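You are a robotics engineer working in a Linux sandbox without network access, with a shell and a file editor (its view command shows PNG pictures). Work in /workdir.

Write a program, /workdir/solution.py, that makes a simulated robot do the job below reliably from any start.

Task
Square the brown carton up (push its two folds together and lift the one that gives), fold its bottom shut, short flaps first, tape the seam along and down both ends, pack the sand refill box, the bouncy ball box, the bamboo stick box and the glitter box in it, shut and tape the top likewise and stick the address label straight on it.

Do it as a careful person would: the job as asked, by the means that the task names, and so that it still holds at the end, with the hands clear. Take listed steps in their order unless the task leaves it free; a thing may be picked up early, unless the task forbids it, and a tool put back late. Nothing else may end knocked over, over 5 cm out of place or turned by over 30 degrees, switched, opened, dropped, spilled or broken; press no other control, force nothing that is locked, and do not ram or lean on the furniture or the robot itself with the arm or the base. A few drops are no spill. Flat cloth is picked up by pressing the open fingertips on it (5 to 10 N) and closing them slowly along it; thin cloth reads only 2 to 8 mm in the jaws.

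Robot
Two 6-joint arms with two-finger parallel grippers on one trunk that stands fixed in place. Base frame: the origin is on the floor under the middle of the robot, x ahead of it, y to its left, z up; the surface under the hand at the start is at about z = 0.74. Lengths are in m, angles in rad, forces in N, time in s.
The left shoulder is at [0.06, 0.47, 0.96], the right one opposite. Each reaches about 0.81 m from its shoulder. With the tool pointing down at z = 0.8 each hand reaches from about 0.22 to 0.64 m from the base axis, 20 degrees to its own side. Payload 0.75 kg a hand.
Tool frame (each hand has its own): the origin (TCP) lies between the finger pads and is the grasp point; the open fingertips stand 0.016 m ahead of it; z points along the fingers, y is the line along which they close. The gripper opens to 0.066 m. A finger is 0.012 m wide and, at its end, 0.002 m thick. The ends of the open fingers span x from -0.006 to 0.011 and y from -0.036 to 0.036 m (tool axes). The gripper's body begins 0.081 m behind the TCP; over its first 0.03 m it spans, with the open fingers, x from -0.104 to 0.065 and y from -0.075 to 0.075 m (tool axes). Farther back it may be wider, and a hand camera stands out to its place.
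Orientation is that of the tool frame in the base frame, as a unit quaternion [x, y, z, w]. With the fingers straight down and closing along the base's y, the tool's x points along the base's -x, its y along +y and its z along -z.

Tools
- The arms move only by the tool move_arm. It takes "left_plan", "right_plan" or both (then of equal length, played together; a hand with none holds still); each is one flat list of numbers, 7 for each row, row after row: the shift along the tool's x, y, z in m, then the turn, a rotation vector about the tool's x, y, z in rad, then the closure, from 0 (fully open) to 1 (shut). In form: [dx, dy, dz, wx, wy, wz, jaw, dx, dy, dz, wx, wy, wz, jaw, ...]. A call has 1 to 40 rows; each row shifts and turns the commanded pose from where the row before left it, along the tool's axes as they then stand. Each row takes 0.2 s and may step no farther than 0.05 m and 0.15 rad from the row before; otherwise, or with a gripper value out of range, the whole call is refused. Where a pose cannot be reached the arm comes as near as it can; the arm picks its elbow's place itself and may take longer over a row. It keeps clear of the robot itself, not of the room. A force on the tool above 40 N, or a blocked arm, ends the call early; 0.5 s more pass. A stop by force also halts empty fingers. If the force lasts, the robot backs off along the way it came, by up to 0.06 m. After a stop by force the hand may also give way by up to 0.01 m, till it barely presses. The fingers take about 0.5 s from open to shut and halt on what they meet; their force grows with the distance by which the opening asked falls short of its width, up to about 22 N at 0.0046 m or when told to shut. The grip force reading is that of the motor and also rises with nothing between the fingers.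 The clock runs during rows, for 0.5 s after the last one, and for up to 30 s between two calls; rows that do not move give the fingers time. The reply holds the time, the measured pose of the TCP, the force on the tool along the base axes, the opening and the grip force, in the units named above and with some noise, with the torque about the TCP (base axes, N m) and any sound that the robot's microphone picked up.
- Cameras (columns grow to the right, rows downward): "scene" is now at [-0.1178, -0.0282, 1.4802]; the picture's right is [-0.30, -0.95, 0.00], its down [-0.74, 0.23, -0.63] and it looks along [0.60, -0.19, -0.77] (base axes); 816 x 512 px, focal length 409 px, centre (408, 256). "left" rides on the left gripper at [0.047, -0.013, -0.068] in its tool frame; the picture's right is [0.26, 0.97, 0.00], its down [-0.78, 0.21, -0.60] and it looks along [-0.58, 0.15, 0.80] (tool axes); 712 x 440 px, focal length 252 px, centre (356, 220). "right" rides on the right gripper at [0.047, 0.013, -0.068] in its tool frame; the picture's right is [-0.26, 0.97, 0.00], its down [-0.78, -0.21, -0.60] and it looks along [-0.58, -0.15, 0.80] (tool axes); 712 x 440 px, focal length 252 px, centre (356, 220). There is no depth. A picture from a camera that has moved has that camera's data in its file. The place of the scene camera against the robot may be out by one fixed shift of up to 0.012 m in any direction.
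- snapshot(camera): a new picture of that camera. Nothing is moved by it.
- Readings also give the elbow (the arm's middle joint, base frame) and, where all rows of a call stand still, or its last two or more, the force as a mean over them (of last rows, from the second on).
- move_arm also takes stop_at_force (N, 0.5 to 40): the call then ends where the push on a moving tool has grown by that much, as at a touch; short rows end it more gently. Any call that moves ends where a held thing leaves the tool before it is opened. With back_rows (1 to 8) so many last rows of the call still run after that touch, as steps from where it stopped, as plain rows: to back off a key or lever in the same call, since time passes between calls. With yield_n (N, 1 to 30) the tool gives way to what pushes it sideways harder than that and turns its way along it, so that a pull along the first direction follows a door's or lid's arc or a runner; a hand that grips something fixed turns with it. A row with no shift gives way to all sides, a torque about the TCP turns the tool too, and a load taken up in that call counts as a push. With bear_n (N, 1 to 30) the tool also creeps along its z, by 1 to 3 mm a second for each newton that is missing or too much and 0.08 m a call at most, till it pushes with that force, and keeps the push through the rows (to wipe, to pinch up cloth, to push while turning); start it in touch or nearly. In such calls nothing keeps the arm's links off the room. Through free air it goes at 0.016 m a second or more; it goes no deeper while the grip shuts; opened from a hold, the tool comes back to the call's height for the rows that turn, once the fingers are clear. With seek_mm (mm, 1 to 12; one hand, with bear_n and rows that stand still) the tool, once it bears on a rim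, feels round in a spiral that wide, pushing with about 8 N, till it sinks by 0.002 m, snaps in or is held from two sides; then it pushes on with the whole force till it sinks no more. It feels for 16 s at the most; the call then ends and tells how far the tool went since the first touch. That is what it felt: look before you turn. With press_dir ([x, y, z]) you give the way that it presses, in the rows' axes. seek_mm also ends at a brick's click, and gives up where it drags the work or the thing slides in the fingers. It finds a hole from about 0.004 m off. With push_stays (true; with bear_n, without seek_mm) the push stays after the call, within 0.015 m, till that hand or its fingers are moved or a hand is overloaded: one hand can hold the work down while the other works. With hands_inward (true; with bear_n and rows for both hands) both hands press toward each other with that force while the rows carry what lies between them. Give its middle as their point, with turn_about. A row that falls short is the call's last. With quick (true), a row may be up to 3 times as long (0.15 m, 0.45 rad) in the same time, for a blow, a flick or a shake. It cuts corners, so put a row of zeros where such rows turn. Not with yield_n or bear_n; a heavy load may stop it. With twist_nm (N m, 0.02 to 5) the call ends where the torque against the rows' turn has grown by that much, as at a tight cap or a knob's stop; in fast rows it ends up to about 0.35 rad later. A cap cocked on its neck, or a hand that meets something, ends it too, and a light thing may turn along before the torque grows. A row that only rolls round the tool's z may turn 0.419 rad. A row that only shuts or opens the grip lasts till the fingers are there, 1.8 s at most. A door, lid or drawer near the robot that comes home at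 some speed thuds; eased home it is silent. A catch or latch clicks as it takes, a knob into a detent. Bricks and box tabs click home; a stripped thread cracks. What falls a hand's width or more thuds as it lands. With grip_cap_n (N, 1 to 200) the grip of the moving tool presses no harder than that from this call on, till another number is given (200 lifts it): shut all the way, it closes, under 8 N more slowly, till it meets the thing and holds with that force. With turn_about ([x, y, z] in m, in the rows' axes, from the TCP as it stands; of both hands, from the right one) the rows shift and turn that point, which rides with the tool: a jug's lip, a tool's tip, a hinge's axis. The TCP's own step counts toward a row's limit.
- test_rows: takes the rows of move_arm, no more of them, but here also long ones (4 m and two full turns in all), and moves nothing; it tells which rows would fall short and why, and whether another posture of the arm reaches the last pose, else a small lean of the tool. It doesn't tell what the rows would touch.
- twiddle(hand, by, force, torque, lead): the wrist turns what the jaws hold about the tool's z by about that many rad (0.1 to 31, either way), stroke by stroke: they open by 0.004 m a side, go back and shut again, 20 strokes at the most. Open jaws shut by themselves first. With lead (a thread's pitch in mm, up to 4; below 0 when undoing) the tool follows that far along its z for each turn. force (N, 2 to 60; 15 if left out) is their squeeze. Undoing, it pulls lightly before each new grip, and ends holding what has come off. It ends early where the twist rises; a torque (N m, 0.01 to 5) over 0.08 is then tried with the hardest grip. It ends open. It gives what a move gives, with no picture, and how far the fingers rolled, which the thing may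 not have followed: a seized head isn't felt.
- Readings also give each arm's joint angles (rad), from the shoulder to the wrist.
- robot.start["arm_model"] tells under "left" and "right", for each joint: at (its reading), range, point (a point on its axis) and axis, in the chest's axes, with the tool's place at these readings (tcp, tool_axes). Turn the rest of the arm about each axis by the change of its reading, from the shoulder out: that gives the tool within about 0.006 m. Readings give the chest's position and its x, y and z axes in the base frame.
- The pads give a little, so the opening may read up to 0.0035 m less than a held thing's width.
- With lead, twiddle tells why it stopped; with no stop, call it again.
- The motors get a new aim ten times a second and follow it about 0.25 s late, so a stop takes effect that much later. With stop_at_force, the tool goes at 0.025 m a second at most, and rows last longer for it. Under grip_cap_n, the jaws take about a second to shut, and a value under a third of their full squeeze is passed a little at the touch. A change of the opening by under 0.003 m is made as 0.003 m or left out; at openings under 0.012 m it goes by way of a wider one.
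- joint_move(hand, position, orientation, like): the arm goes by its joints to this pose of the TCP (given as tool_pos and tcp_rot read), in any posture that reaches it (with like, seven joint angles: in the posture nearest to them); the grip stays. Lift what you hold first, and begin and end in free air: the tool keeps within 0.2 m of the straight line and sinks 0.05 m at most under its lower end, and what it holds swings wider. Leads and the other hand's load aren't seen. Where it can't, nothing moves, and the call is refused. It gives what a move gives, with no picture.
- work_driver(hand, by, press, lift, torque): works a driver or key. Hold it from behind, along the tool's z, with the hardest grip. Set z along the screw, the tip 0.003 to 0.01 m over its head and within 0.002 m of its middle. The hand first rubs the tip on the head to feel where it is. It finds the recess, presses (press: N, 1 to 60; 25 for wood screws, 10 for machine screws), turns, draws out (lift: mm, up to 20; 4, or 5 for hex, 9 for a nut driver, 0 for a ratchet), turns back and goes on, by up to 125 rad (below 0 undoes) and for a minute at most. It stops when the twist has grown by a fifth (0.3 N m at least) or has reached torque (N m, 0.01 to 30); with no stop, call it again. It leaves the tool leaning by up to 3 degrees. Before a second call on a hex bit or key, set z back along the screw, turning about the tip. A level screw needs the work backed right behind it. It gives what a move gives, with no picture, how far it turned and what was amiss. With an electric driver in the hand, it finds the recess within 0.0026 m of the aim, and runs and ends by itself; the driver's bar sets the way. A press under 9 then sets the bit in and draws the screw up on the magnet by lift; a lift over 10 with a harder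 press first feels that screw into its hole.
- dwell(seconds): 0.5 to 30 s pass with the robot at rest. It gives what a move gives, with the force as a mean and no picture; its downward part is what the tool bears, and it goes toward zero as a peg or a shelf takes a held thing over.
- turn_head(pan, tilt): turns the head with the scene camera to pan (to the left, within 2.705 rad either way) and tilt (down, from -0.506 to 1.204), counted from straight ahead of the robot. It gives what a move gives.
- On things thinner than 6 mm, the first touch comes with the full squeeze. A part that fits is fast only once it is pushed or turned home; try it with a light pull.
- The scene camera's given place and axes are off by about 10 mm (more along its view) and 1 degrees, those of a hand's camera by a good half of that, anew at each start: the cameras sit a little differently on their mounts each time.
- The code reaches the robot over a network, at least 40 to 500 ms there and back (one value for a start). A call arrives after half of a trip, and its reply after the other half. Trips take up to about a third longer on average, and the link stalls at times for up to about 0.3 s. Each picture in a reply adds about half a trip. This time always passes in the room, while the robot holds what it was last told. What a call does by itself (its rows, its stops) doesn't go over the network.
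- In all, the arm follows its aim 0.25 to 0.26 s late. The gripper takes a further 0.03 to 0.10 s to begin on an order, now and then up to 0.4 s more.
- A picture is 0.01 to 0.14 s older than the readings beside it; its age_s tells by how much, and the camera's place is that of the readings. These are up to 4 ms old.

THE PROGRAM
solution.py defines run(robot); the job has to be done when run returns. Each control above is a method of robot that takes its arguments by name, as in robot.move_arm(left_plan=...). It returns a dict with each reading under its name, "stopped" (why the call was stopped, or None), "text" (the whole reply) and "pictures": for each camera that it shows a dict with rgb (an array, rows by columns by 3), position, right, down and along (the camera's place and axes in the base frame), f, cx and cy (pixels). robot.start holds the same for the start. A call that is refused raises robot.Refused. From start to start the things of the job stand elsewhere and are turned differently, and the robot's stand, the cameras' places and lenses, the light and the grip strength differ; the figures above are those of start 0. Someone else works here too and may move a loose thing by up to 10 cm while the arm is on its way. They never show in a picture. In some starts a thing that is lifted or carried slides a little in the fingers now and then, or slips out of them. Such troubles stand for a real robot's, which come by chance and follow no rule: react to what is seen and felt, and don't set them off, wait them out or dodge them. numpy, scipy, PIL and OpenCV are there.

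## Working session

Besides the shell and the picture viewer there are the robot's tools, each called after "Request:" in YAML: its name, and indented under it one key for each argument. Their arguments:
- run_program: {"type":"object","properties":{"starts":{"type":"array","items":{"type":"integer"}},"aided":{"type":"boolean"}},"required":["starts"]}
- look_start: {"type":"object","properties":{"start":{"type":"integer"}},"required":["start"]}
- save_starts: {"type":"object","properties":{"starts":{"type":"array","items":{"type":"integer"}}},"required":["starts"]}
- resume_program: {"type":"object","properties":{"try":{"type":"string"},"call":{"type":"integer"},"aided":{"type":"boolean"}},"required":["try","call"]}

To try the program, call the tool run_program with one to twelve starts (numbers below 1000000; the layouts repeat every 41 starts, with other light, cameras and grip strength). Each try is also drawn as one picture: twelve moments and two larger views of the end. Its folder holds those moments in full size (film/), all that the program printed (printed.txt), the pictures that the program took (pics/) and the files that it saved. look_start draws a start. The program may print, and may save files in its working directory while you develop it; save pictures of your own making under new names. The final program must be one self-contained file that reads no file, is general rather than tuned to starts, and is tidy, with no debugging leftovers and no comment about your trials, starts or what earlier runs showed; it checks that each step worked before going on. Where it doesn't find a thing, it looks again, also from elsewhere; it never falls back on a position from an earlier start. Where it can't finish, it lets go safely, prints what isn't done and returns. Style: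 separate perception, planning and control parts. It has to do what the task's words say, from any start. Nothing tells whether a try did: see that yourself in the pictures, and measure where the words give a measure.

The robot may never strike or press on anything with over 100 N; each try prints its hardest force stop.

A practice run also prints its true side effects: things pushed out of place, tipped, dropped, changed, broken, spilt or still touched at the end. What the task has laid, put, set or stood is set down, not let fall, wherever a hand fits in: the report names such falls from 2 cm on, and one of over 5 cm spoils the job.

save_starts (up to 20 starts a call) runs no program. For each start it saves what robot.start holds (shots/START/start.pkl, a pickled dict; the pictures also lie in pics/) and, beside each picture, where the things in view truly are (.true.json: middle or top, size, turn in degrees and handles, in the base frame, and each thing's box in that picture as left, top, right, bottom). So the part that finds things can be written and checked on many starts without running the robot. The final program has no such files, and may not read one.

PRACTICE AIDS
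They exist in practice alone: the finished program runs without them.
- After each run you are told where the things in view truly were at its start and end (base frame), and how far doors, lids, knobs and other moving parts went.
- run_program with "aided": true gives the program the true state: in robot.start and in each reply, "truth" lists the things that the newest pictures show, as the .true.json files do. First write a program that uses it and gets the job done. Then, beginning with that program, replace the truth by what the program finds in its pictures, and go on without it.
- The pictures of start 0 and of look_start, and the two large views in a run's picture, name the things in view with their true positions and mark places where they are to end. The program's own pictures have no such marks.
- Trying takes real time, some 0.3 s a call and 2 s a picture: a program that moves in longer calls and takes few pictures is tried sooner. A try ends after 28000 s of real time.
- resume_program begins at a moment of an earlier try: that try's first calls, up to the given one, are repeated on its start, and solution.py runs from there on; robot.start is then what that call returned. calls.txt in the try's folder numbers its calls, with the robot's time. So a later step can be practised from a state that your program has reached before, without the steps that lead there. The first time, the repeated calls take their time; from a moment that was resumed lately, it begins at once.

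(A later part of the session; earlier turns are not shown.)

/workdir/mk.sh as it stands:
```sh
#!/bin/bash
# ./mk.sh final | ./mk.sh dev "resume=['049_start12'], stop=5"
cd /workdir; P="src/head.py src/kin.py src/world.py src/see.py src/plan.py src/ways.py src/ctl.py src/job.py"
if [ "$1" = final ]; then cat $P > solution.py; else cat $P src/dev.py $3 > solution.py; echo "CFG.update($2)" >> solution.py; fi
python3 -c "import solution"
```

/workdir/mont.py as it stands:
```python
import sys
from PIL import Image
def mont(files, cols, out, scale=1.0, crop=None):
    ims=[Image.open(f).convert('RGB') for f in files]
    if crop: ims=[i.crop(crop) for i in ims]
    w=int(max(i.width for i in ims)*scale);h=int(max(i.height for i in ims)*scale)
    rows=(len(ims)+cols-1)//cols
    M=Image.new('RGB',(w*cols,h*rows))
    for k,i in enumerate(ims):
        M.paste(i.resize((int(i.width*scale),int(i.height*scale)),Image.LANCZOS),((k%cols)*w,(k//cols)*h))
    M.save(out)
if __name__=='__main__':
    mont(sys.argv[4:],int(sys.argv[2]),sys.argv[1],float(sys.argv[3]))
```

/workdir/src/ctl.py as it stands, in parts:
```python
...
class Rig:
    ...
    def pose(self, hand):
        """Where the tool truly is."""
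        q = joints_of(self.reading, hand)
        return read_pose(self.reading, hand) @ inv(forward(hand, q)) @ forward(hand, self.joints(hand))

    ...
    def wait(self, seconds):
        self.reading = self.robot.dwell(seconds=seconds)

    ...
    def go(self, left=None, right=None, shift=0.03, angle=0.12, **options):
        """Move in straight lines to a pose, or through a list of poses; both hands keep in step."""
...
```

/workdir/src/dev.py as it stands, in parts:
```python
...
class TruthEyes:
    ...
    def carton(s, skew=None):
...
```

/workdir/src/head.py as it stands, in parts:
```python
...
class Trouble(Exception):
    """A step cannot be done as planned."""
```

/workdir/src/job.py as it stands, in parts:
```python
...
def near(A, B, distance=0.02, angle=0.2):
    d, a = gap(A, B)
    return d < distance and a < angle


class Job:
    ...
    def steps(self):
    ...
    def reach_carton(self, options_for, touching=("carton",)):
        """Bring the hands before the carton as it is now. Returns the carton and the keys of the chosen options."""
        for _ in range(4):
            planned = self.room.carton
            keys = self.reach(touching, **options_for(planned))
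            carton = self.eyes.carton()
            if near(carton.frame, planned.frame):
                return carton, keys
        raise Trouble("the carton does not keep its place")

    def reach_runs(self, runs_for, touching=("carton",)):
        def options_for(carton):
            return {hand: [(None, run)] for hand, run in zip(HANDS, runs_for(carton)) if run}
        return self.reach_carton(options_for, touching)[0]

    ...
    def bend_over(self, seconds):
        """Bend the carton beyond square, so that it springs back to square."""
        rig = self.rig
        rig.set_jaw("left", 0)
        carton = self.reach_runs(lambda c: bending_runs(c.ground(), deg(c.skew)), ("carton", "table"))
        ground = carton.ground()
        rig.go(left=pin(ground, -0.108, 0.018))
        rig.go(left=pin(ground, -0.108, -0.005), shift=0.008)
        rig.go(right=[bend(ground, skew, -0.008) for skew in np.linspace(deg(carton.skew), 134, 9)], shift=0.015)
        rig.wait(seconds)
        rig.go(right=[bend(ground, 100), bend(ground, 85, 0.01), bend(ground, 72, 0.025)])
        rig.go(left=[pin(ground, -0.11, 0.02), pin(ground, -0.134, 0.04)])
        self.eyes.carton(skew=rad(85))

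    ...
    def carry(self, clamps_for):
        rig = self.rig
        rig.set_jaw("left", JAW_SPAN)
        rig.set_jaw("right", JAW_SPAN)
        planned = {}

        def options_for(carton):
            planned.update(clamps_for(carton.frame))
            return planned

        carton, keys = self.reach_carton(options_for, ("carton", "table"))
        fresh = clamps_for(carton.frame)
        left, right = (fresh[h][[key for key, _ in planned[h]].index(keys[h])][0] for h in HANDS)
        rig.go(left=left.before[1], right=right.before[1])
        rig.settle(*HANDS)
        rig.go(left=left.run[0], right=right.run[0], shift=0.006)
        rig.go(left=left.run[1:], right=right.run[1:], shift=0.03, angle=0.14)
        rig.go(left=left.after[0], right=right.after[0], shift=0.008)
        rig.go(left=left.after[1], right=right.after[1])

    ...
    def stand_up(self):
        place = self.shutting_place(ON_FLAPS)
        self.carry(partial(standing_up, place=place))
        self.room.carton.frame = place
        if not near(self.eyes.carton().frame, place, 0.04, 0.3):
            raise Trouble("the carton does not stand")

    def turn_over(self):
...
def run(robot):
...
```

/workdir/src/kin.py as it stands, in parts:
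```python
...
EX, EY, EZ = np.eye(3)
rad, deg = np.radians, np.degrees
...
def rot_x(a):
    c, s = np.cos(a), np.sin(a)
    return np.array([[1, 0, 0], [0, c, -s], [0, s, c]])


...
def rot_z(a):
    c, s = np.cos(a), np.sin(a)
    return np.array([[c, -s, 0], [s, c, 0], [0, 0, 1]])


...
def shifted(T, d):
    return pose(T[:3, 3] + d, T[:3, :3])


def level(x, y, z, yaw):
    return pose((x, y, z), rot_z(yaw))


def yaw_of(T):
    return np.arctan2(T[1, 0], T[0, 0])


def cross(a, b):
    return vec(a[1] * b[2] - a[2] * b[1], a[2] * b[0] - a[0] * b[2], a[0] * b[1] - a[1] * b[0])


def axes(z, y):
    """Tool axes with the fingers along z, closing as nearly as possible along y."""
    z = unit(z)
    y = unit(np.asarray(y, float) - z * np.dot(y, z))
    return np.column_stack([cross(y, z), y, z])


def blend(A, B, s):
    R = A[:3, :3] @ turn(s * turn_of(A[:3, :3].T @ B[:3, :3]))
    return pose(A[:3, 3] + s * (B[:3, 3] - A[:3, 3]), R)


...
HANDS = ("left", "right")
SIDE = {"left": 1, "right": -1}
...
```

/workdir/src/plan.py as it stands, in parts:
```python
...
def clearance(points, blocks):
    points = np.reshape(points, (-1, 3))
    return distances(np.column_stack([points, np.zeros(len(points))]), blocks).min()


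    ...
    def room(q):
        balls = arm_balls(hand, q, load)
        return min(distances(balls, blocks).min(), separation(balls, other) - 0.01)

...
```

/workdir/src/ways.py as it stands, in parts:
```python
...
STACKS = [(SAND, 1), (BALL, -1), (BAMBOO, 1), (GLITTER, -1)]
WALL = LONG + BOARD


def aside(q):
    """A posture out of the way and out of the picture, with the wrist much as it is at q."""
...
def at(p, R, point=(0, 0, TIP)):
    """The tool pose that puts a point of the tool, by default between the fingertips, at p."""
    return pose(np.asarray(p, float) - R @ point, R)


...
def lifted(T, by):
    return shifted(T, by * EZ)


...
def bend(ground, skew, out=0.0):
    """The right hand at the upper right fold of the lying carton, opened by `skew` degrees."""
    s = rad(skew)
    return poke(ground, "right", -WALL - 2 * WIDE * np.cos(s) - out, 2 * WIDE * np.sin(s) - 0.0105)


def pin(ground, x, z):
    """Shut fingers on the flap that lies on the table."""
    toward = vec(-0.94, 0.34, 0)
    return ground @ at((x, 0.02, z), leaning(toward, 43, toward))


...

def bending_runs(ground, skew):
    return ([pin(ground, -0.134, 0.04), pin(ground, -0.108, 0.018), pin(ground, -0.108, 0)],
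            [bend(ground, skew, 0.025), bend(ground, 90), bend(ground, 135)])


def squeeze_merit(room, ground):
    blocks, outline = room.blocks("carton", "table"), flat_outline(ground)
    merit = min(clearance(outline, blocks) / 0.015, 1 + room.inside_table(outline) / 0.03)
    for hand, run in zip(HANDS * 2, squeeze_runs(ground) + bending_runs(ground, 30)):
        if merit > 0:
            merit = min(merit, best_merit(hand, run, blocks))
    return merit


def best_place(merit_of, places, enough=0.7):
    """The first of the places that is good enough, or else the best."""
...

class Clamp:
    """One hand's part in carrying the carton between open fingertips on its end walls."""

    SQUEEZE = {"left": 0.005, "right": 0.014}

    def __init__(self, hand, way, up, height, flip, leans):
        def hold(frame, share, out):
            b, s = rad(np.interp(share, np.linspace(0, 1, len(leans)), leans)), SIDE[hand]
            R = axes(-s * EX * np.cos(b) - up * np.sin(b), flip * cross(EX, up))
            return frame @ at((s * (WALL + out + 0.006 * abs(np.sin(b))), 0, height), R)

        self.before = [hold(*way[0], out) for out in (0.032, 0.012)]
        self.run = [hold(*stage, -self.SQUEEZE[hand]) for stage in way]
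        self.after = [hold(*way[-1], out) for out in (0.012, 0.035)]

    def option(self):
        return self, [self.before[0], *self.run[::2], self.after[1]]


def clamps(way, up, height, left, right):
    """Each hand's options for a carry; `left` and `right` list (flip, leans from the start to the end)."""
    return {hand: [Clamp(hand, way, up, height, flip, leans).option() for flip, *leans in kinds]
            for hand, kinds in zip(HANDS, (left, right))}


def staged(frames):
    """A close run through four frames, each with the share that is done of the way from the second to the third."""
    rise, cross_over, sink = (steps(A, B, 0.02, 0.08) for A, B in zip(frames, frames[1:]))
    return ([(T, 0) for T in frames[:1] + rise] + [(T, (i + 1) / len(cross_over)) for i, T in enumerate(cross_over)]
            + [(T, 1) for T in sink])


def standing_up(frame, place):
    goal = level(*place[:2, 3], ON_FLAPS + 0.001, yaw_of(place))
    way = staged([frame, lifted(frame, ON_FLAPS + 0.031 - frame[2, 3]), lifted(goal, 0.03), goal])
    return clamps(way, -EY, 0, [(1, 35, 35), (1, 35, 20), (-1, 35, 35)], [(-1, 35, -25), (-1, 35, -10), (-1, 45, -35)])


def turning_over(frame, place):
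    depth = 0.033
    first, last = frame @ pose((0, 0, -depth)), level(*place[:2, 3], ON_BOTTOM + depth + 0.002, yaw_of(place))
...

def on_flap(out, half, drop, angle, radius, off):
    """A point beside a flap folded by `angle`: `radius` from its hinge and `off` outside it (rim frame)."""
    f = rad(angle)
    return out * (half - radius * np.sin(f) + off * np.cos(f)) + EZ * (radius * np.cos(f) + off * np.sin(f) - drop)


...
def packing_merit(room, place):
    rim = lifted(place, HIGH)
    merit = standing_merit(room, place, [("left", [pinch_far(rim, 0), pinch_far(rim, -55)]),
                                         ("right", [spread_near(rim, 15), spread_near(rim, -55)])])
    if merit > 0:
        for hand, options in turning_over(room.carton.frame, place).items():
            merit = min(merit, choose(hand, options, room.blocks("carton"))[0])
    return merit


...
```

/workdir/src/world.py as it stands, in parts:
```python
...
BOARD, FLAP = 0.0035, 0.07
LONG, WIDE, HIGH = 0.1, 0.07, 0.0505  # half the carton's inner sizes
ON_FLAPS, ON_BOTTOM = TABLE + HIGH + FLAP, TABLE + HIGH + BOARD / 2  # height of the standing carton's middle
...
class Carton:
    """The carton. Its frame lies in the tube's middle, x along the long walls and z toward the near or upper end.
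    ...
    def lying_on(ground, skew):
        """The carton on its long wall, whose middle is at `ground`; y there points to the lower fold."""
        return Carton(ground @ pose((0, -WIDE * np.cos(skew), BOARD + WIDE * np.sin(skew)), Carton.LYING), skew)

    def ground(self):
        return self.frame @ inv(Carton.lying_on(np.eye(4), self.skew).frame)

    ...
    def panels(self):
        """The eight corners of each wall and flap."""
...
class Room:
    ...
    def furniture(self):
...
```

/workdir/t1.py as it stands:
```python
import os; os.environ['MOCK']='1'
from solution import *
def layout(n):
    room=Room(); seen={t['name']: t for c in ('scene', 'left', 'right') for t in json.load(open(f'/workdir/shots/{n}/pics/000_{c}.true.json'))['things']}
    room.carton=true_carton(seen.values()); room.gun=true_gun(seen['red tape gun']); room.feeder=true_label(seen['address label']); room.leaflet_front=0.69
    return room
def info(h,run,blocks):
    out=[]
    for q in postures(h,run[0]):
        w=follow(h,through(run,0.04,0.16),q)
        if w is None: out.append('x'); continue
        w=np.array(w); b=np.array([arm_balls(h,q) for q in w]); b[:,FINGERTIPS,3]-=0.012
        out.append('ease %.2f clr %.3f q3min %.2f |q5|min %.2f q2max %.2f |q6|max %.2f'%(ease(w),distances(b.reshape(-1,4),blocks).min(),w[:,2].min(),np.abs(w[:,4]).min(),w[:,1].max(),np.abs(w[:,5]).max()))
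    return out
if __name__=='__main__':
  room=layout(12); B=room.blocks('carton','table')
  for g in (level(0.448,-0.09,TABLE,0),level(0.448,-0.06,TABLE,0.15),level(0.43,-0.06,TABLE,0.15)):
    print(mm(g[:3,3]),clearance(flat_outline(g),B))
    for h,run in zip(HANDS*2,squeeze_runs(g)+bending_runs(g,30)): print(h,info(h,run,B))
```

```bash
cd /workdir; ls runs/050_start12 runs/050_start12/film; cat runs/050_start12/log.txt | cut -c1-220; cat t3.py
```

```text
runs/050_start12:
calls.txt
film
film.png
log.txt
looks.pkl
pics
printed.txt
solution.py
states.pkl

runs/050_start12/film:
00_0s.png
01_18s.png
02_42s.png
03_61s.png
04_78s.png
05_92s.png
06_108s.png
07_134s.png
08_153s.png
09_164s.png
10_171s.png
11_180s.png
## 0 look round: t0 call 0 pics 0 real 0
## 1 make room: t4 call 3 pics 1 real 6
t7 bouncy ball box [451 213 757] moved [0 0 0] 0
t26 sand refill box [334 169 758] moved [0 0 0] 0
t46 glitter box [512 47 756] moved [0 0 0] 0
t66 bamboo stick box [372 82 755] moved [0 0 0] 0
## 2 square the carton up: t82 call 62 pics 5 real 125
  t86.1 l[449 26 807]e[1 -2 5]F[2 -1 4]o66 r[446 -354 796]e[-2 1 -2]F[-10 -2 4]o66 
t86 carton at[448 -160 746] yaw90 up0.00 th2 fl[0 0 -0 0] l[449 26 807]e[1 -2 5]F[2 -1 4]o66 r[446 -354 796]e[-2 1 -2]F[-10 -2 4]o66
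  t87.5 l[449 24 759]e[1 -2 5]F[-10 11 5]o66 r[445 -347 756]e[-3 2 1]F[4 0 4]o66 
  t88.3 l[451 23 757]e[3 -3 4]F[2 -1 4]o66 r[446 -350 753]e[-2 0 -1]F[-11 -0 2]o66 
  t89.1 l[448 27 754]e[0 1 0]F[-2 2 3]o66 r[447 -350 753]e[-1 -0 -2]F[-11 -1 3]o66 
  t90.5 l[449 24 746]e[1 -1 10]F[-12 16 13]o65 r[453 -349 744]e[5 1 9]F[-17 -5 22]o66 
  t91.3 l[448 25 746]e[0 -1 2]F[4 -4 -5]o66 r[451 -349 749]e[3 1 -0]F[8 2 -6]o66 
  t92.1 l[447 25 746]e[-1 -0 3]F[3 -2 -6]o66 r[452 -349 750]e[4 1 1]F[12 2 -7]o66 
  t92.9 l[447 25 747]e[-1 -1 3]F[4 -3 -5]o66 r[449 -350 750]e[1 0 1]F[10 3 -7]o66 
  t94.8 l[452 23 745]e[4 5 2]F[-14 20 7]o66 r[451 -319 748]e[3 -11 -1]F[-6 -11 5]o66 
  t95.6 l[454 23 746]e[6 8 2]F[-14 24 8]o66 r[452 -318 748]e[4 -16 -1]F[-9 -17 6]o66 
  t100.0 l[455 24 746]e[7 8 2]F[-11 21 7]o66 r[452 -299 815]e[4 -11 0]F[0 -9 -5]o66 
t100 carton at[455 -136 779] yaw90 up0.00 th31 fl[0 0 -0 0] l[455 24 746]e[7 8 2]F[-11 21 7]o66 r[452 -299 815]e[4 -11 0]F[0 -9 -5]o66
  t101.4 l[455 25 747]e[7 4 3]F[14 -6 -2]o66 r[451 -287 832]e[3 -8 -0]F[-2 -6 -7]o66 
  t102.7 l[455 25 748]e[6 4 3]F[12 -5 -4]o66 r[454 -265 853]e[6 -9 4]F[2 -6 -1]o66 
  t103.8 l[455 25 748]e[7 4 4]F[11 -3 -3]o66 r[455 -245 866]e[7 -12 7]F[-12 -14 11]o66 
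  t104.8 l[455 25 749]e[7 4 4]F[11 -1 -4]o66 r[455 -223 876]e[7 -9 11]F[-10 -13 13]o66 
  t106.3 l[451 21 749]e[3 0 5]F[8 -5 -5]o66 r[450 -314 827]e[2 -1 1]F[2 1 5]o66 
  t107.2 l[450 49 772]e[2 -0 -1]F[10 -10 -8]o66 r[449 -315 826]e[1 -2 -0]F[4 1 4]o66 
t107 carton at[453 -141 773] yaw90 up0.00 th25 fl[0 0 -0 0] l[450 49 772]e[2 -0 -1]F[10 -10 -8]o66 r[449 -315 826]e[1 -2 -0]F[4 1 4]o66
  t112.3 l[319 -57 779]e[1 2 -1]F[-1 6 3]o0 r[454 -342 783]e[-1 -3 -4]F[1 0 4]o66 
t112 carton at[453 -141 773] yaw91 up0.00 th25 fl[0 0 -0 0] l[319 -57 779]e[1 2 -1]F[-1 6 3]o0 r[454 -342 783]e[-1 -3 -4]F[1 0 4]o66
  t113.8 l[345 -60 760]e[1 -2 2]F[-4 12 6]o0 r[454 -342 782]e[-1 -3 -4]F[1 0 3]o66 
  t115.0 l[350 -67 752]e[6 -8 17]F[-5 12 16]o0 r[453 -342 782]e[-1 -3 -4]F[1 0 4]o66 
  t121.0 l[354 -65 752]e[10 -7 17]F[-1 7 13]o0 r[462 -96 834]e[9 -14 6]F[-21 -27 14]o66 
  t135.5 l[356 -65 752]e[12 -7 17]F[-2 6 13]o0 r[454 -253 861]e[0 2 0]F[13 5 -2]o66 
  t136.7 l[319 -56 778]e[1 2 -2]F[4 -13 -8]o0 r[454 -255 860]e[0 0 -1]F[12 6 -2]o66 
t137 carton at[466 -72 814] yaw91 up0.00 th92 fl[1 -0 -0 0] l[319 -56 778]e[1 2 -2]F[4 -13 -8]o0 r[454 -255 860]e[0 0 -1]F[12 6 -2]o66
## 3 stand the carton up: t137 call 101 pics 20 real 242
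t143 carton at[466 -71 814] yaw91 up0.00 th92 fl[1 0 -0 0] l[462 65 816]e[-2 -2 3]F[2 0 4]o66 r[467 -210 812]e[-1 1 -2]F[-1 1 3]o66
t155 carton at[401 -104 861] yaw133 up1.00 th72 fl[1 0 -0 0] l[296 -8 860]e[2 -1 -2]F[6 -5 -9]o66 r[485 -213 862]e[-1 -0 0]F[-14 -1 6]o66
## 4 fold the bottom's short flaps: t155 call 114 pics 26 real 281
  t163.3 l[319 -12 949]e[5 -1 3]F[-5 9 0]o66 r[490 -201 949]e[0 -3 3]F[-19 -8 -4]o66 at[401 -104 861] yaw133 up1.00 th72 fl[1 0 -0 0]
t163 carton at[401 -104 861] yaw133 up1.00 th72 fl[1 0 -0 0] l[319 -12 949]e[5 -1 3]F[-5 9 0]o66 r[490 -201 949]e[0 -3 3]F[-19 -8 -4]o66
  t164.8 l[324 -19 955]e[4 -2 3]F[-6 11 -1]o66 r[486 -194 954]e[2 -2 3]F[20 7 1]o66 at[402 -106 861] yaw134 up1.00 th74 fl[1 0 0 0]
  t165.9 l[321 -16 948]e[1 1 -4]F[5 -15 -1]o66 r[484 -193 952]e[1 -1 0]F[12 4 -1]o66 at[402 -105 861] yaw135 up1.00 th74 fl[1 0 0 0]
  t166.8 l[321 -16 950]e[1 1 -2]F[6 -14 -2]o66 r[483 -192 951]e[0 -1 -1]F[-20 -8 -4]o66 at[402 -104 861] yaw135 up1.00 th74 fl[1 0 0 0]
  t171.4 l[350 -54 906]e[1 -6 18]F[3 -11 6]o66 r[454 -162 886]e[-0 -1 -3]F[-1 -0 3]o66 at[388 -122 862] yaw-172 up1.00 th44 fl[2 -1 1 -1]
  t179.9 l[337 -38 992]e[-1 -1 -1]F[1 -2 -7]o66 r[464 -172 991]e[0 -1 -2]F[-19 -8 -6]o66 at[371 -81 890] yaw-177 up0.89 th69 fl[-0 -1 1 -1]
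t180 carton at[370 -82 889] yaw179 up0.88 th69 fl[-0 -1 1 -1] l[337 -38 992]e[-1 -1 -1]F[1 -2 -7]o66 r[464 -172 991]e[0 -1 -2]F[-19 -8 -6]o66
!! TROUBLE t180 fold the bottom's short flaps the short flaps do not stay down ['fold_short_flaps:1311']
from t1 import *
import sys
from multiprocessing import Pool
room=layout(12); room.boxes={i:Box(lifted(p,0.018),(0.08,0.05,0.036)) for i,p in enumerate(PARKING)}; room.feeder=level(0.58,0.10,0.815,0); room.leaflet_front=0.64
B=room.blocks('carton')
BODY=np.array([block(np.eye(4),(-WALL,-0.0735,-0.1205),(WALL,0.0735,0.052))])
def way_of(first,last,phi,depth,top=0.905,n=17):
    a=first@pose((0,0,-depth)); b=last@pose((0,0,-depth))@pose(R=rot_x(-phi)); out=[]
    for s in np.linspace(0,1,n):
        share=np.clip((s-0.12)/0.76,0,1); ax=blend(a,b,share); ax[2,3]=np.interp(s,(0,0.15,0.4,0.6,0.85,1),(a[2,3],a[2,3]+0.04,top,top,b[2,3]+0.04,b[2,3]))
        out.append((ax@pose(R=rot_x(phi*np.clip((s-0.1)/0.8,0,1)))@pose((0,0,depth)),share))
    return out
def merit(h,way,depth,g,leans):
    s=SIDE[h]; up=rot_x(rad(g))@EZ
    def hold(F,sh,out):
        b=rad(np.interp(sh,(0,0.5,1),leans)); return F@at((s*(WALL+out),0,-depth),axes(-s*EX*np.cos(b)-up*np.sin(b),cross(EX,up)))
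    run=[hold(*way[0],0.03)]+[hold(*w,0) for w in way]+[hold(*way[-1],0.03)]; best=-3
    fr=[way[0][0]]+[w[0] for w in way]+[way[-1][0]]
    for q in postures(h,run[0]):
        w=follow(h,run,q)
        if w is None: continue
        w=w[1:]; b=np.array([arm_balls(h,q) for q in w]); b[:,FINGERTIPS,3]-=0.012
        own=min(distances(np.column_stack([apply(inv(F),bb[[2,5,7,10,11,12],:3]),bb[[2,5,7,10,11,12],3]]),BODY).min() for F,bb in zip(fr,b))
        best=max(best,min(ease(w),distances(b.reshape(-1,4),B).min()/0.02,own/0.01))
    return best
def best(h,way,depth,gs):
    rng=np.random.default_rng(0); top=(-9,)
    for g in gs:
        C=[(merit(h,way,depth,g,l),g,l) for l in product((-40,0,40),repeat=3)]; c=max(C)
        for st in (12,12,6,6):
            c=max([c]+[(merit(h,way,depth,g,l),g,l) for k in range(3) for d in (st,-st) for l in [tuple(np.clip(np.array(c[2])+d*np.eye(3)[k],-52,52))]])
        top=max(top,c)
    return '%s %.2f g%d %s'%(h[0],top[0],top[1],nn(top[2]))
F0=level(0.39,-0.11,ON_FLAPS,rad(133))
def job(k):
    psi,sg,depth=k; last=level(0.39,-0.11,ON_BOTTOM,rad(psi))@pose(R=rot_x(np.pi)); w=way_of(F0,last,sg*np.pi,depth)
    gs=(0,180,25,-25,155,205) if depth>0.03 else (0,180,45,-45,135,225,90,270)
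    return k,[best(h,w,depth,gs) for h in HANDS]
if __name__=='__main__':
  with Pool(2) as p:
    for r in p.imap(job,list(product((133,105,85),(1,-1),(0.033,0.012)))): print(r,flush=True)
```

View /workdir/start0/pics/000_scene.png

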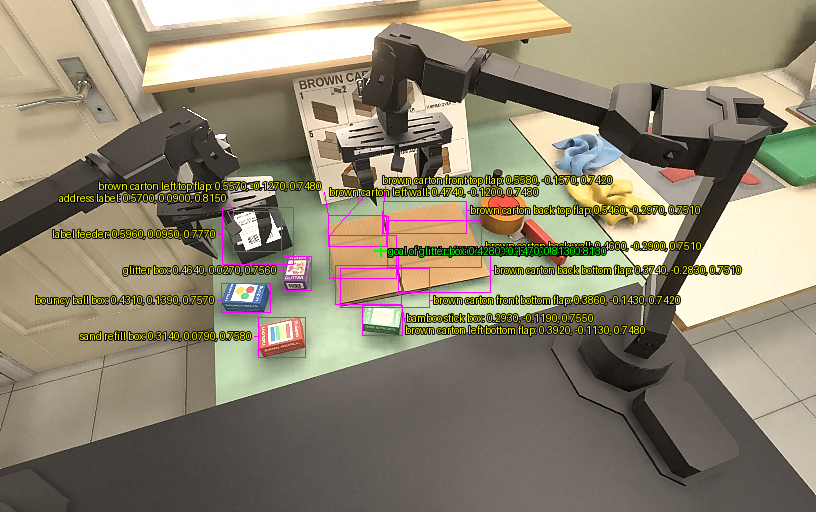

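```bash
cd /workdir; for s in 21 24; do grep -v '^  t' runs/050_start$s/log.txt | cut -c1-150 | tail -n 14; done; python3 mont.py /tmp/m.png 2 0.9 runs/050_start12/film/07_134s.png runs/050_start12/film/08_153s.png; ls old/src1; ls runs | tail -n 30 | tr '\n' ' '
```

```text
t95 carton at[448 -160 746] yaw90 up0.00 th2 fl[0 0 -0 0] l[449 29 805]e[1 0 3]F[2 -1 4]o66 r[445 -355 800]e[-3 1 2]F[-10 -1 3]o66
t110 carton at[450 -140 778] yaw89 up-0.00 th2 fl[0 -0 -0 0] l[457 24 745]e[9 10 2]F[-9 18 11]o66 r[454 -304 813]e[6 -22 -0]F[-1 -17 -5]o66
t113 carton at[450 -145 746] yaw90 up-0.00 th2 fl[0 0 0 0] l[453 46 799]e[1 0 -3]F[-0 -1 -7]o66 r[449 -341 800]e[1 -2 2]F[3 -0 4]o66
t128 carton at[453 -120 779] yaw90 up-0.00 th30 fl[0 0 0 0] l[456 38 744]e[6 9 2]F[-14 21 10]o66 r[455 -280 812]e[6 -13 1]F[0 -9 -6]o66
t136 carton at[453 -124 772] yaw90 up0.00 th24 fl[0 0 0 0] l[450 68 770]e[-1 3 -3]F[9 -8 -9]o66 r[452 -301 830]e[4 -2 3]F[2 -0 4]o66
t142 carton at[453 -124 772] yaw90 up-0.00 th24 fl[0 0 0 0] l[320 -35 782]e[1 3 2]F[-1 -3 3]o0 r[454 -324 786]e[3 -2 1]F[-2 -1 4]o66
t166 carton at[468 -38 812] yaw86 up0.00 th79 fl[1 -0 -0 0] l[322 -35 776]e[3 4 -4]F[4 -13 -8]o0 r[454 -240 862]e[2 -3 1]F[10 6 -4]o66
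t168 carton at[468 -38 812] yaw86 up0.00 th79 fl[1 -0 -0 0][14 0 0 -3] l[336 8 778]e[-0 3 -2]F[3 -12 -8]o0 r[459 -190 868]e[1 -5 3]F[-12 -6 0]o66
   t175.2 STOP stopped in row 19 (right hand): the force on the tool passed its limit at 40 N (the readings are from after th
t194 carton at[469 -38 814] yaw84 up-0.00 th92 fl[1 1 -0 0][0 0 0 -8] l[339 0 799]e[3 -4 19]F[6 -12 -8]o0 r[463 -202 865]e[6 -1 4]F[12 7 -2]o66
## 3 stand the carton up: t194 call 134 pics 32 real 350
t200 carton at[469 -38 814] yaw84 up0.00 th92 fl[1 0 -0 -0][14 0 0 -8] l[485 92 835]e[1 -8 22]F[-12 7 4]o66 r[456 -177 817]e[3 -1 4]F[-0 0 4]o66
t214 carton at[389 -99 813] yaw136 up-0.00 th80 fl[1 0 -0 -0][13 -0 0 -8] l[296 -5 868]e[3 1 7]F[5 -7 -11]o66 r[485 -209 860]e[-1 4 -1]F[-13 -0 6]o66
!! TROUBLE t214 stand the carton up the carton does not stand ['stand_up:1255']
t83 bamboo stick box [348 85 755] moved [0 0 0] 0
## 2 square the carton up: t99 call 72 pics 7 real 150
t104 carton at[448 -160 746] yaw90 up0.00 th2 fl[0 0 -0 0] l[447 26 810]e[-1 -3 8]F[1 -1 4]o66 r[446 -353 797]e[-2 3 -1]F[-9 -2 3]o66
t118 carton at[454 -138 779] yaw90 up0.00 th30 fl[0 0 -0 0] l[455 25 744]e[7 8 2]F[-12 18 8]o66 r[451 -302 813]e[3 -9 -1]F[-2 -8 -6]o66
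t125 carton at[455 -139 774] yaw91 up0.00 th26 fl[0 0 -0 0] l[450 51 772]e[2 0 -1]F[10 -9 -8]o66 r[448 -311 827]e[0 1 -0]F[3 1 5]o66
t131 carton at[455 -140 774] yaw91 up0.00 th26 fl[0 0 -0 0] l[321 -58 780]e[1 1 -0]F[1 -2 5]o0 r[461 -337 789]e[1 -1 1]F[2 0 4]o66
t156 carton at[468 -71 814] yaw92 up0.00 th92 fl[1 -0 -0 0] l[320 -56 777]e[-0 3 -3]F[4 -13 -8]o0 r[460 -255 862]e[2 -2 1]F[13 6 -2]o66
## 3 stand the carton up: t156 call 110 pics 22 real 267
t162 carton at[468 -71 814] yaw92 up0.00 th92 fl[1 0 -0 0][5 0 -0 -1] l[464 68 817]e[0 1 3]F[3 0 4]o66 r[470 -209 812]e[-1 2 -1]F[2 1 2]o66
t175 carton at[404 -102 861] yaw130 up1.00 th78 fl[1 0 -0 0][5 1 -0 0] l[296 -7 857]e[3 -1 -4]F[6 -5 -10]o66 r[483 -213 861]e[-3 0 -0]F[-14 -2 6]o66
## 4 fold the bottom's short flaps: t175 call 124 pics 28 real 304
t183 carton at[404 -102 861] yaw130 up1.00 th78 fl[1 0 -0 0][5 1 -0 0] l[323 -2 944]e[1 1 -2]F[-5 10 -0]o66 r[489 -203 945]e[1 -3 -1]F[-18 -6 -3]o66
t200 carton at[383 -90 878] yaw-173 up0.98 th66 fl[0 -1 1 -1][5 1 -0 -0] l[343 -33 989]e[-2 -1 -4]F[0 -1 -7]o66 r[465 -175 992]e[1 -3 -0]F[-20 -8 -5]o
!! TROUBLE t200 fold the bottom's short flaps the short flaps do not stay down ['fold_short_flaps:1311']
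ctl.py
kin.py
plan.py
x0.py
x1.py
x10.py
x11.py
x12.py
x13.py
x14.py
x15.py
x16.py
x17.py
x18.py
x19.py
x1b.py
x2.py
x20.py
x21.py
x22.py
x23.py
x24.py
x25.py
x26.py
x3.py
x4.py
x5.py
x6.py
x7.py
x8.py
x9.py
xlib.py
025_start12 026_start12 027_start12 028_start12 029_start12 030_start12 031_start12 032_start12 033_start12 034_start12 035_start12 036_start12 037_start12 038_start12 039_start12 040_start12 041_start12 042_start12 043_start12 044_start12 045_start12 046_start12 047_start12 048_start12 049_start12 049_start21 049_start24 050_start12 050_start21 050_start24 
```

View /tmp/m.png

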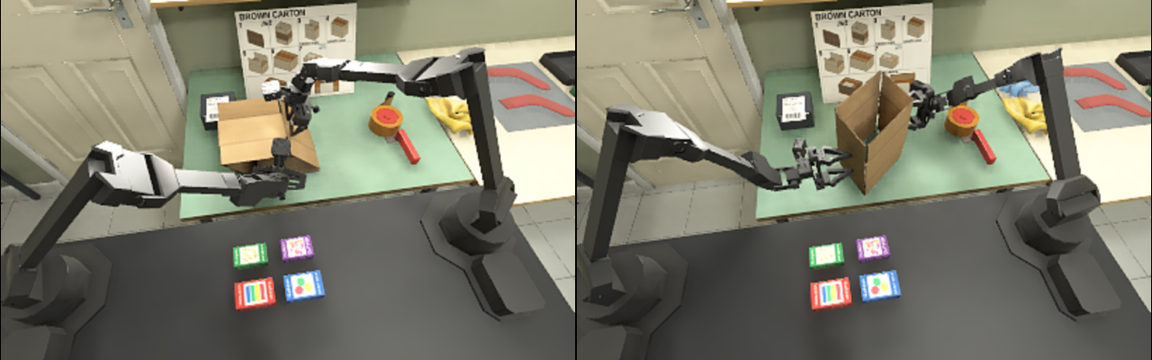

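```bash
cd /workdir; python3 - <<'EOF'
import re
p='src/ways.py'; s=open(p).read()
a=s.index('class Clamp:'); b=s.index('def on_flap(')
new='''class Clamp:
    """One hand's part in carrying the carton between open fingertips on its end walls.

    The way lists (carton, share of the way that is done). `roll` turns the hand about the carton's length, away from
    its +z end, and `leans` tilt it toward that side, from the start to the end.
    """

    SQUEEZE = {"left": 0.005, "right": 0.014}

    def __init__(self, hand, way, height, roll, flip, *leans):
        up = rot_x(rad(roll)) @ EZ

        def hold(carton, share, out):
            b, s = rad(np.interp(share, np.linspace(0, 1, len(leans)), leans)), SIDE[hand]
            wall = carton.frame @ pose((s * LONG, 0, height), rot_z(carton.skew - np.pi / 2))
            R = axes(-s * EX * np.cos(b) - up * np.sin(b), flip * cross(EX, up))
            return wall @ at((s * (BOARD + max(out, 0) + 0.006 * abs(np.sin(b))), 0, 0), R), s * min(out, 0) * carton.frame[:3, 0]

        self.before = [shifted(*hold(*way[0], out)) for out in (0.032, 0.012)]
        self.run = [shifted(*hold(*stage, -self.SQUEEZE[hand])) for stage in way]
        self.after = [shifted(*hold(*way[-1], out)) for out in (0.012, 0.035)]

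    def option(self):
        return self, [self.before[0], *self.run[::2], self.after[1]]


def clamps(way, height, left, right):
    """Each hand's options for a carry; `left` and `right` list (roll, flip, leans)."""
    return {hand: [Clamp(hand, way, height, *kind).option() for kind in kinds] for hand, kinds in zip(HANDS, (left, right))}


def staged(frames, skews):
    """A close run through four frames, each with the share that is done of the way from the second to the third."""
    rise, cross_over, sink = (steps(A, B, 0.02, 0.08) for A, B in zip(frames, frames[1:]))
    way = ([(T, 0) for T in frames[:1] + rise] + [(T, (i + 1) / len(cross_over)) for i, T in enumerate(cross_over)]
           + [(T, 1) for T in sink])
    return [(Carton(T, np.interp(share, (0, 1), skews)), share) for T, share in way]


def standing_up(carton, place):
    frame, goal = carton.frame, level(*place[:2, 3], ON_FLAPS + 0.001, yaw_of(place))
    way = staged([frame, lifted(frame, ON_FLAPS + 0.031 - frame[2, 3]), lifted(goal, 0.03), goal], (carton.skew, np.pi / 2))
    return clamps(way, 0, [(50, 1, 26, 24, 40), (50, 1, 46, 46, 52), (230, 1, -28, -20, -46)],
                  [(-50, 1, -40, 40, 40), (-50, 1, -52, 40, 40), (130, 1, 46, -8, -32)])


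def turning_over(carton, place):
    depth = 0.033
    first, last = carton.frame @ pose((0, 0, -depth)), level(*place[:2, 3], ON_BOTTOM + depth + 0.002, yaw_of(place))
    way = []
    for s in np.linspace(0, 1, 45):
        share = np.clip((s - 0.15) / 0.7, 0, 1)
        axis = blend(first, last, share)
        axis[2, 3] = np.interp(s, (0, 0.15, 0.4, 0.6, 0.85, 1),
                               (first[2, 3], first[2, 3] + 0.04, 0.905, 0.905, last[2, 3] + 0.04, last[2, 3]))
        way.append((Carton(axis @ pose(R=rot_x(-np.pi * np.clip((s - 0.1) / 0.8, 0, 1))) @ pose((0, 0, depth))), share))
    return clamps(way, -depth, [(0, 1, 34, 6, -28), (0, 1, 34, 30, -38)], [(0, 1, 46, 38, -24), (0, 1, 40, 25, -30)])


LEVEL_CLAMPS = [(0, flip, lean) for lean, flip in product((45, 35, 55), (1, -1))]


def sliding(carton, place, height):
    frame, goal = carton.frame, level(*place[:2, 3], carton.frame[2, 3], yaw_of(place))
    way = staged([frame, lifted(frame, 0.003), lifted(goal, 0.003), goal], (carton.skew, np.pi / 2))
    return clamps(way, height, LEVEL_CLAMPS, LEVEL_CLAMPS)


def shearing(carton, place, beyond, rows):
    """Skew the standing carton beyond square, keep it so for some rows, and set it square at the place."""
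    def at_skew(frame, skew):
        return Carton(lifted(frame, 0.003) @ pose(R=rot_z(-0.6 * (skew - np.pi / 2))), skew)

    bent = at_skew(place, np.pi / 2 + beyond)
    keys = [carton, Carton(lifted(carton.frame, 0.003), carton.skew), bent, at_skew(place, np.pi / 2), Carton(place)]
    way = [carton]
    for a, b in zip(keys, keys[1:]):
        n = max(len(steps(a.frame, b.frame, 0.02, 0.08)), int(np.ceil(abs(b.skew - a.skew) / 0.1)))
        way += [Carton(blend(a.frame, b.frame, s), a.skew + s * (b.skew - a.skew)) for s in np.arange(1, n + 1) / n]
        way += [b] * rows * (b is bent)
    return clamps([(stage, 0) for stage in way], 0, LEVEL_CLAMPS, LEVEL_CLAMPS)


'''
s=s[:a]+new+s[b:]
s=s.replace("turning_over(room.carton.frame, place)","turning_over(room.carton, place)")
a=s.index('def bending_runs('); b=s.index('def squeeze_merit(')
new='''def bending_way(room, ground, skew):
    """Places and skews through which the lying carton is bent; it slides aside where it would meet the feeder."""
    def room_at(slide):
        corners = Carton.lying_on(ground @ pose(-slide * EY), rad(OVER_BENT)).panels()
        return clearance([corners + s * (corners[:, k] - corners) for s in (0.25, 0.5, 0.75, 1) for k in EDGE_ENDS], blocks)

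    blocks = np.array(room.furniture()[3:])
    slide = best_place(room_at, np.linspace(0, 0.09, 7), 0.012)[1]
    return [(ground @ pose(-slide * np.interp(s, (skew, max(100, skew + 10)), (0, 1)) * EY), s) for s in np.linspace(skew, OVER_BENT, 9)]


def bending_runs(way):
    (first, skew), (last, _) = way[0], way[-1]
    return ([pin(first, -0.134, 0.04), pin(first, -0.108, 0.018), pin(first, -0.108, 0), pin(last, -0.108, 0)],
            [bend(first, skew, 0.025)] + [bend(*stage) for stage in way[4::4]])


'''
s=s[:a]+new+s[b:]
s=s.replace("bending_runs(ground, 30)):","bending_runs(bending_way(room, ground, 30))):")
s=s.replace("WALL = LONG + BOARD\n","WALL = LONG + BOARD\nOVER_BENT = 133\nEDGE_ENDS = [np.arange(8) ^ bit for bit in (1, 2, 4)]\n")
open(p,'w').write(s)

p='src/job.py'; s=open(p).read()
a=s.index('        carton = self.reach_runs(lambda c: bending_runs('); b=s.index('        self.eyes.carton(skew=rad(85))')
s=s[:a]+'''        carton = self.reach_runs(lambda c: bending_runs(bending_way(self.room, c.ground(), deg(c.skew))), ("carton", "table"))
        way = bending_way(self.room, carton.ground(), deg(carton.skew))
        first, last = way[0][0], way[-1][0]
        rig.go(left=pin(first, -0.108, 0.018))
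        rig.go(left=pin(first, -0.108, -0.005), shift=0.008)
        rig.go(left=[pin(ground, -0.108, -0.005) for ground, _ in way], right=[bend(*stage, -0.008) for stage in way], shift=0.015)
        rig.wait(seconds)
        rig.go(right=[bend(last, 100), bend(last, 85, 0.01), bend(last, 72, 0.025)])
        rig.go(left=[pin(last, -0.11, 0.02), pin(last, -0.134, 0.04)])
        self.room.carton = Carton.lying_on(last, rad(88))
'''+s[b:].replace("self.eyes.carton(skew=rad(85))","self.eyes.carton()",1)
s=s.replace("planned.update(clamps_for(carton.frame))","planned.update(clamps_for(carton))").replace("fresh = clamps_for(carton.frame)","fresh = clamps_for(carton)")
s=s.replace('''        self.room.carton.frame = place
        if not near(self.eyes.carton().frame, place, 0.04, 0.3):
            raise Trouble("the carton does not stand")
''','''        self.room.carton = Carton(place)
        if not near(self.eyes.carton().frame, place, 0.04, 0.3):
            raise Trouble("the carton does not stand")
        for _ in range(3):
            off = np.pi / 2 - self.room.carton.skew
            if abs(off) < rad(6):
                return
            self.carry(partial(shearing, place=place, beyond=np.sign(off) * rad(25) + 0.8 * off, rows=25))
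            self.room.carton = Carton(place)
            self.eyes.carton()
''')
open(p,'w').write(s)
EOF
./mk.sh dev "stop=14"; time timeout 600 python3 mock.py 12 21 24
```

```text
12 t 602 2:low merit {'left': 1.0, 'right': 0.3} | 3:jump left | 9:low merit {'right': 0.42} | 9:low merit {'right': 0.16} | 14:!! TROUBLE t602 stick the label on not written ['label:1455']
21 t 608 2:low merit {'left': 1.0, 'right': 0.28} | 3:jump left | 9:low merit {'right': 0.42} | 9:low merit {'right': 0.16} | 14:!! TROUBLE t608 stick the label on not written ['label:1455']
24 t 604 2:low merit {'left': 1.0, 'right': 0.3} | 3:jump left | 9:low merit {'right': 0.42} | 9:low merit {'right': 0.16} | 14:!! TROUBLE t604 stick the label on not written ['label:1455']
real	0m14.031s
user	0m14.042s
sys	0m0.146s
```

```bash
cd /workdir; ./mk.sh dev "resume=['050_start12','050_start21','050_start24'],stop=14,verbose={3:2,7:2,10:2},extra=True"
```

```text
(no output)
```

Request:
resume_program:
  try: "050_start12"
  call: 62
  aided: true

```text
start 12: the program ran to its end; ended at 542 s after 319 calls; force stops 7, the hardest at 56 N; side effects: none; picture: runs/051_start12/film.png
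truly, at the start (base frame, m): brown carton middle [0.448, -0.09, 0.742], turned -90.0 degrees; sand refill box middle [0.334, 0.169, 0.758], turned -137.0 degrees; brown carton inside top [0.403, -0.09, 0.813], turned -90.0 degrees; bouncy ball box middle [0.451, 0.213, 0.757], turned 78.0 degrees; bamboo stick box middle [0.372, 0.082, 0.755], turned -92.0 degrees; glitter box middle [0.512, 0.047, 0.756], turned 73.0 degrees; address label middle [0.608, 0.13, 0.815], turned -90.0 degrees; brown carton back wall middle [0.448, -0.23, 0.751], turned to 178.0 degrees (shut 90.0, open 0.0); brown carton back bottom flap middle [0.362, -0.23, 0.751], turned to 0.0 degrees (shut 90.0, open 0.0); brown carton back top flap middle [0.534, -0.23, 0.751], turned to 0.0 degrees (shut 90.0, open 0.0); brown carton front bottom flap middle [0.362, -0.09, 0.742], turned to 0.0 degrees (shut 90.0, open 0.0); brown carton left wall middle [0.448, -0.06, 0.748], turned to 2.0 degrees (shut 90.0, open 0.0); brown carton left bottom flap middle [0.366, -0.06, 0.748], turned to 0.0 degrees (shut 90.0, open 0.0); brown carton front top flap middle [0.534, -0.09, 0.742], turned to 0.0 degrees (shut 90.0, open 0.0); brown carton left top flap middle [0.53, -0.06, 0.748], turned to 0.0 degrees (shut 90.0, open 0.0); red tape gun middle [0.472, -0.453, 0.769], turned 5.0 degrees
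truly, at the end (base frame, m): brown carton middle [0.475, -0.001, 0.792], turned -23.0 degrees; bouncy ball box middle [0.474, -0.092, 0.764], turned 64.0 degrees; bamboo stick box middle [0.4, -0.06, 0.798], turned -106.0 degrees; glitter box middle [0.475, -0.102, 0.797], turned 63.0 degrees; address label middle [0.608, 0.13, 0.815], turned -90.0 degrees; brown carton back top flap middle [0.419, -0.132, 0.879], turned to 1.5 degrees (shut 90.0, open 0.0); brown carton left top flap middle [0.383, -0.04, 0.854], turned to 64.8 degrees (shut 90.0, open 0.0); brown carton left wall middle [0.353, -0.027, 0.792], turned to 89.6 degrees (shut 90.0, open 0.0); brown carton front top flap middle [0.475, -0.001, 0.879], turned to 0.4 degrees (shut 90.0, open 0.0); brown carton back wall middle [0.419, -0.133, 0.792], turned to 90.4 degrees (shut 90.0, open 0.0); brown carton right top flap middle [0.511, -0.094, 0.855], turned to 64.5 degrees (shut 90.0, open 0.0); brown carton left bottom flap middle [0.386, -0.041, 0.745], turned to 89.7 degrees (shut 90.0, open 0.0); brown carton front bottom flap middle [0.461, -0.034, 0.742], turned to 90.0 degrees (shut 90.0, open 0.0); brown carton right wall middle [0.54, -0.107, 0.792], turned to 89.6 degrees (shut 90.0, open 0.0); brown carton right bottom flap middle [0.508, -0.093, 0.745], turned to 89.7 degrees (shut 90.0, open 0.0); label feeder middle [0.634, 0.13, 0.777], turned -90.0 degrees
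truly, parts that move: brown carton back wall turns from 90 (shut) to 0 (open) degrees: 178 at the start, 45 to 178 on the way, 90.4 at the end; brown carton back bottom flap turns from 90 (shut) to 0 (open) degrees: 0 at the start, -1.6 to 90.3 on the way, 89.9 at the end; brown carton back top flap turns from 90 (shut) to 0 (open) degrees: 0 at the start, -16.9 to 10.9 on the way, 1.5 at the end; brown carton front bottom flap turns from 90 (shut) to 0 (open) degrees: 0 at the start, -18.1 to 90.3 on the way, 90 at the end; brown carton left wall turns from 90 (shut) to 0 (open) degrees: 2 at the start, 2 to 135 on the way, 89.6 at the end; brown carton left bottom flap turns from 90 (shut) to 0 (open) degrees: 0 at the start, 0 to 125.7 on the way, 89.7 at the end; brown carton front top flap turns from 90 (shut) to 0 (open) degrees: 0 at the start, -1.2 to 14.7 on the way, 0.4 at the end; brown carton left top flap turns from 90 (shut) to 0 (open) degrees: 0 at the start, 0 to 110.4 on the way, 64.8 at the end
```

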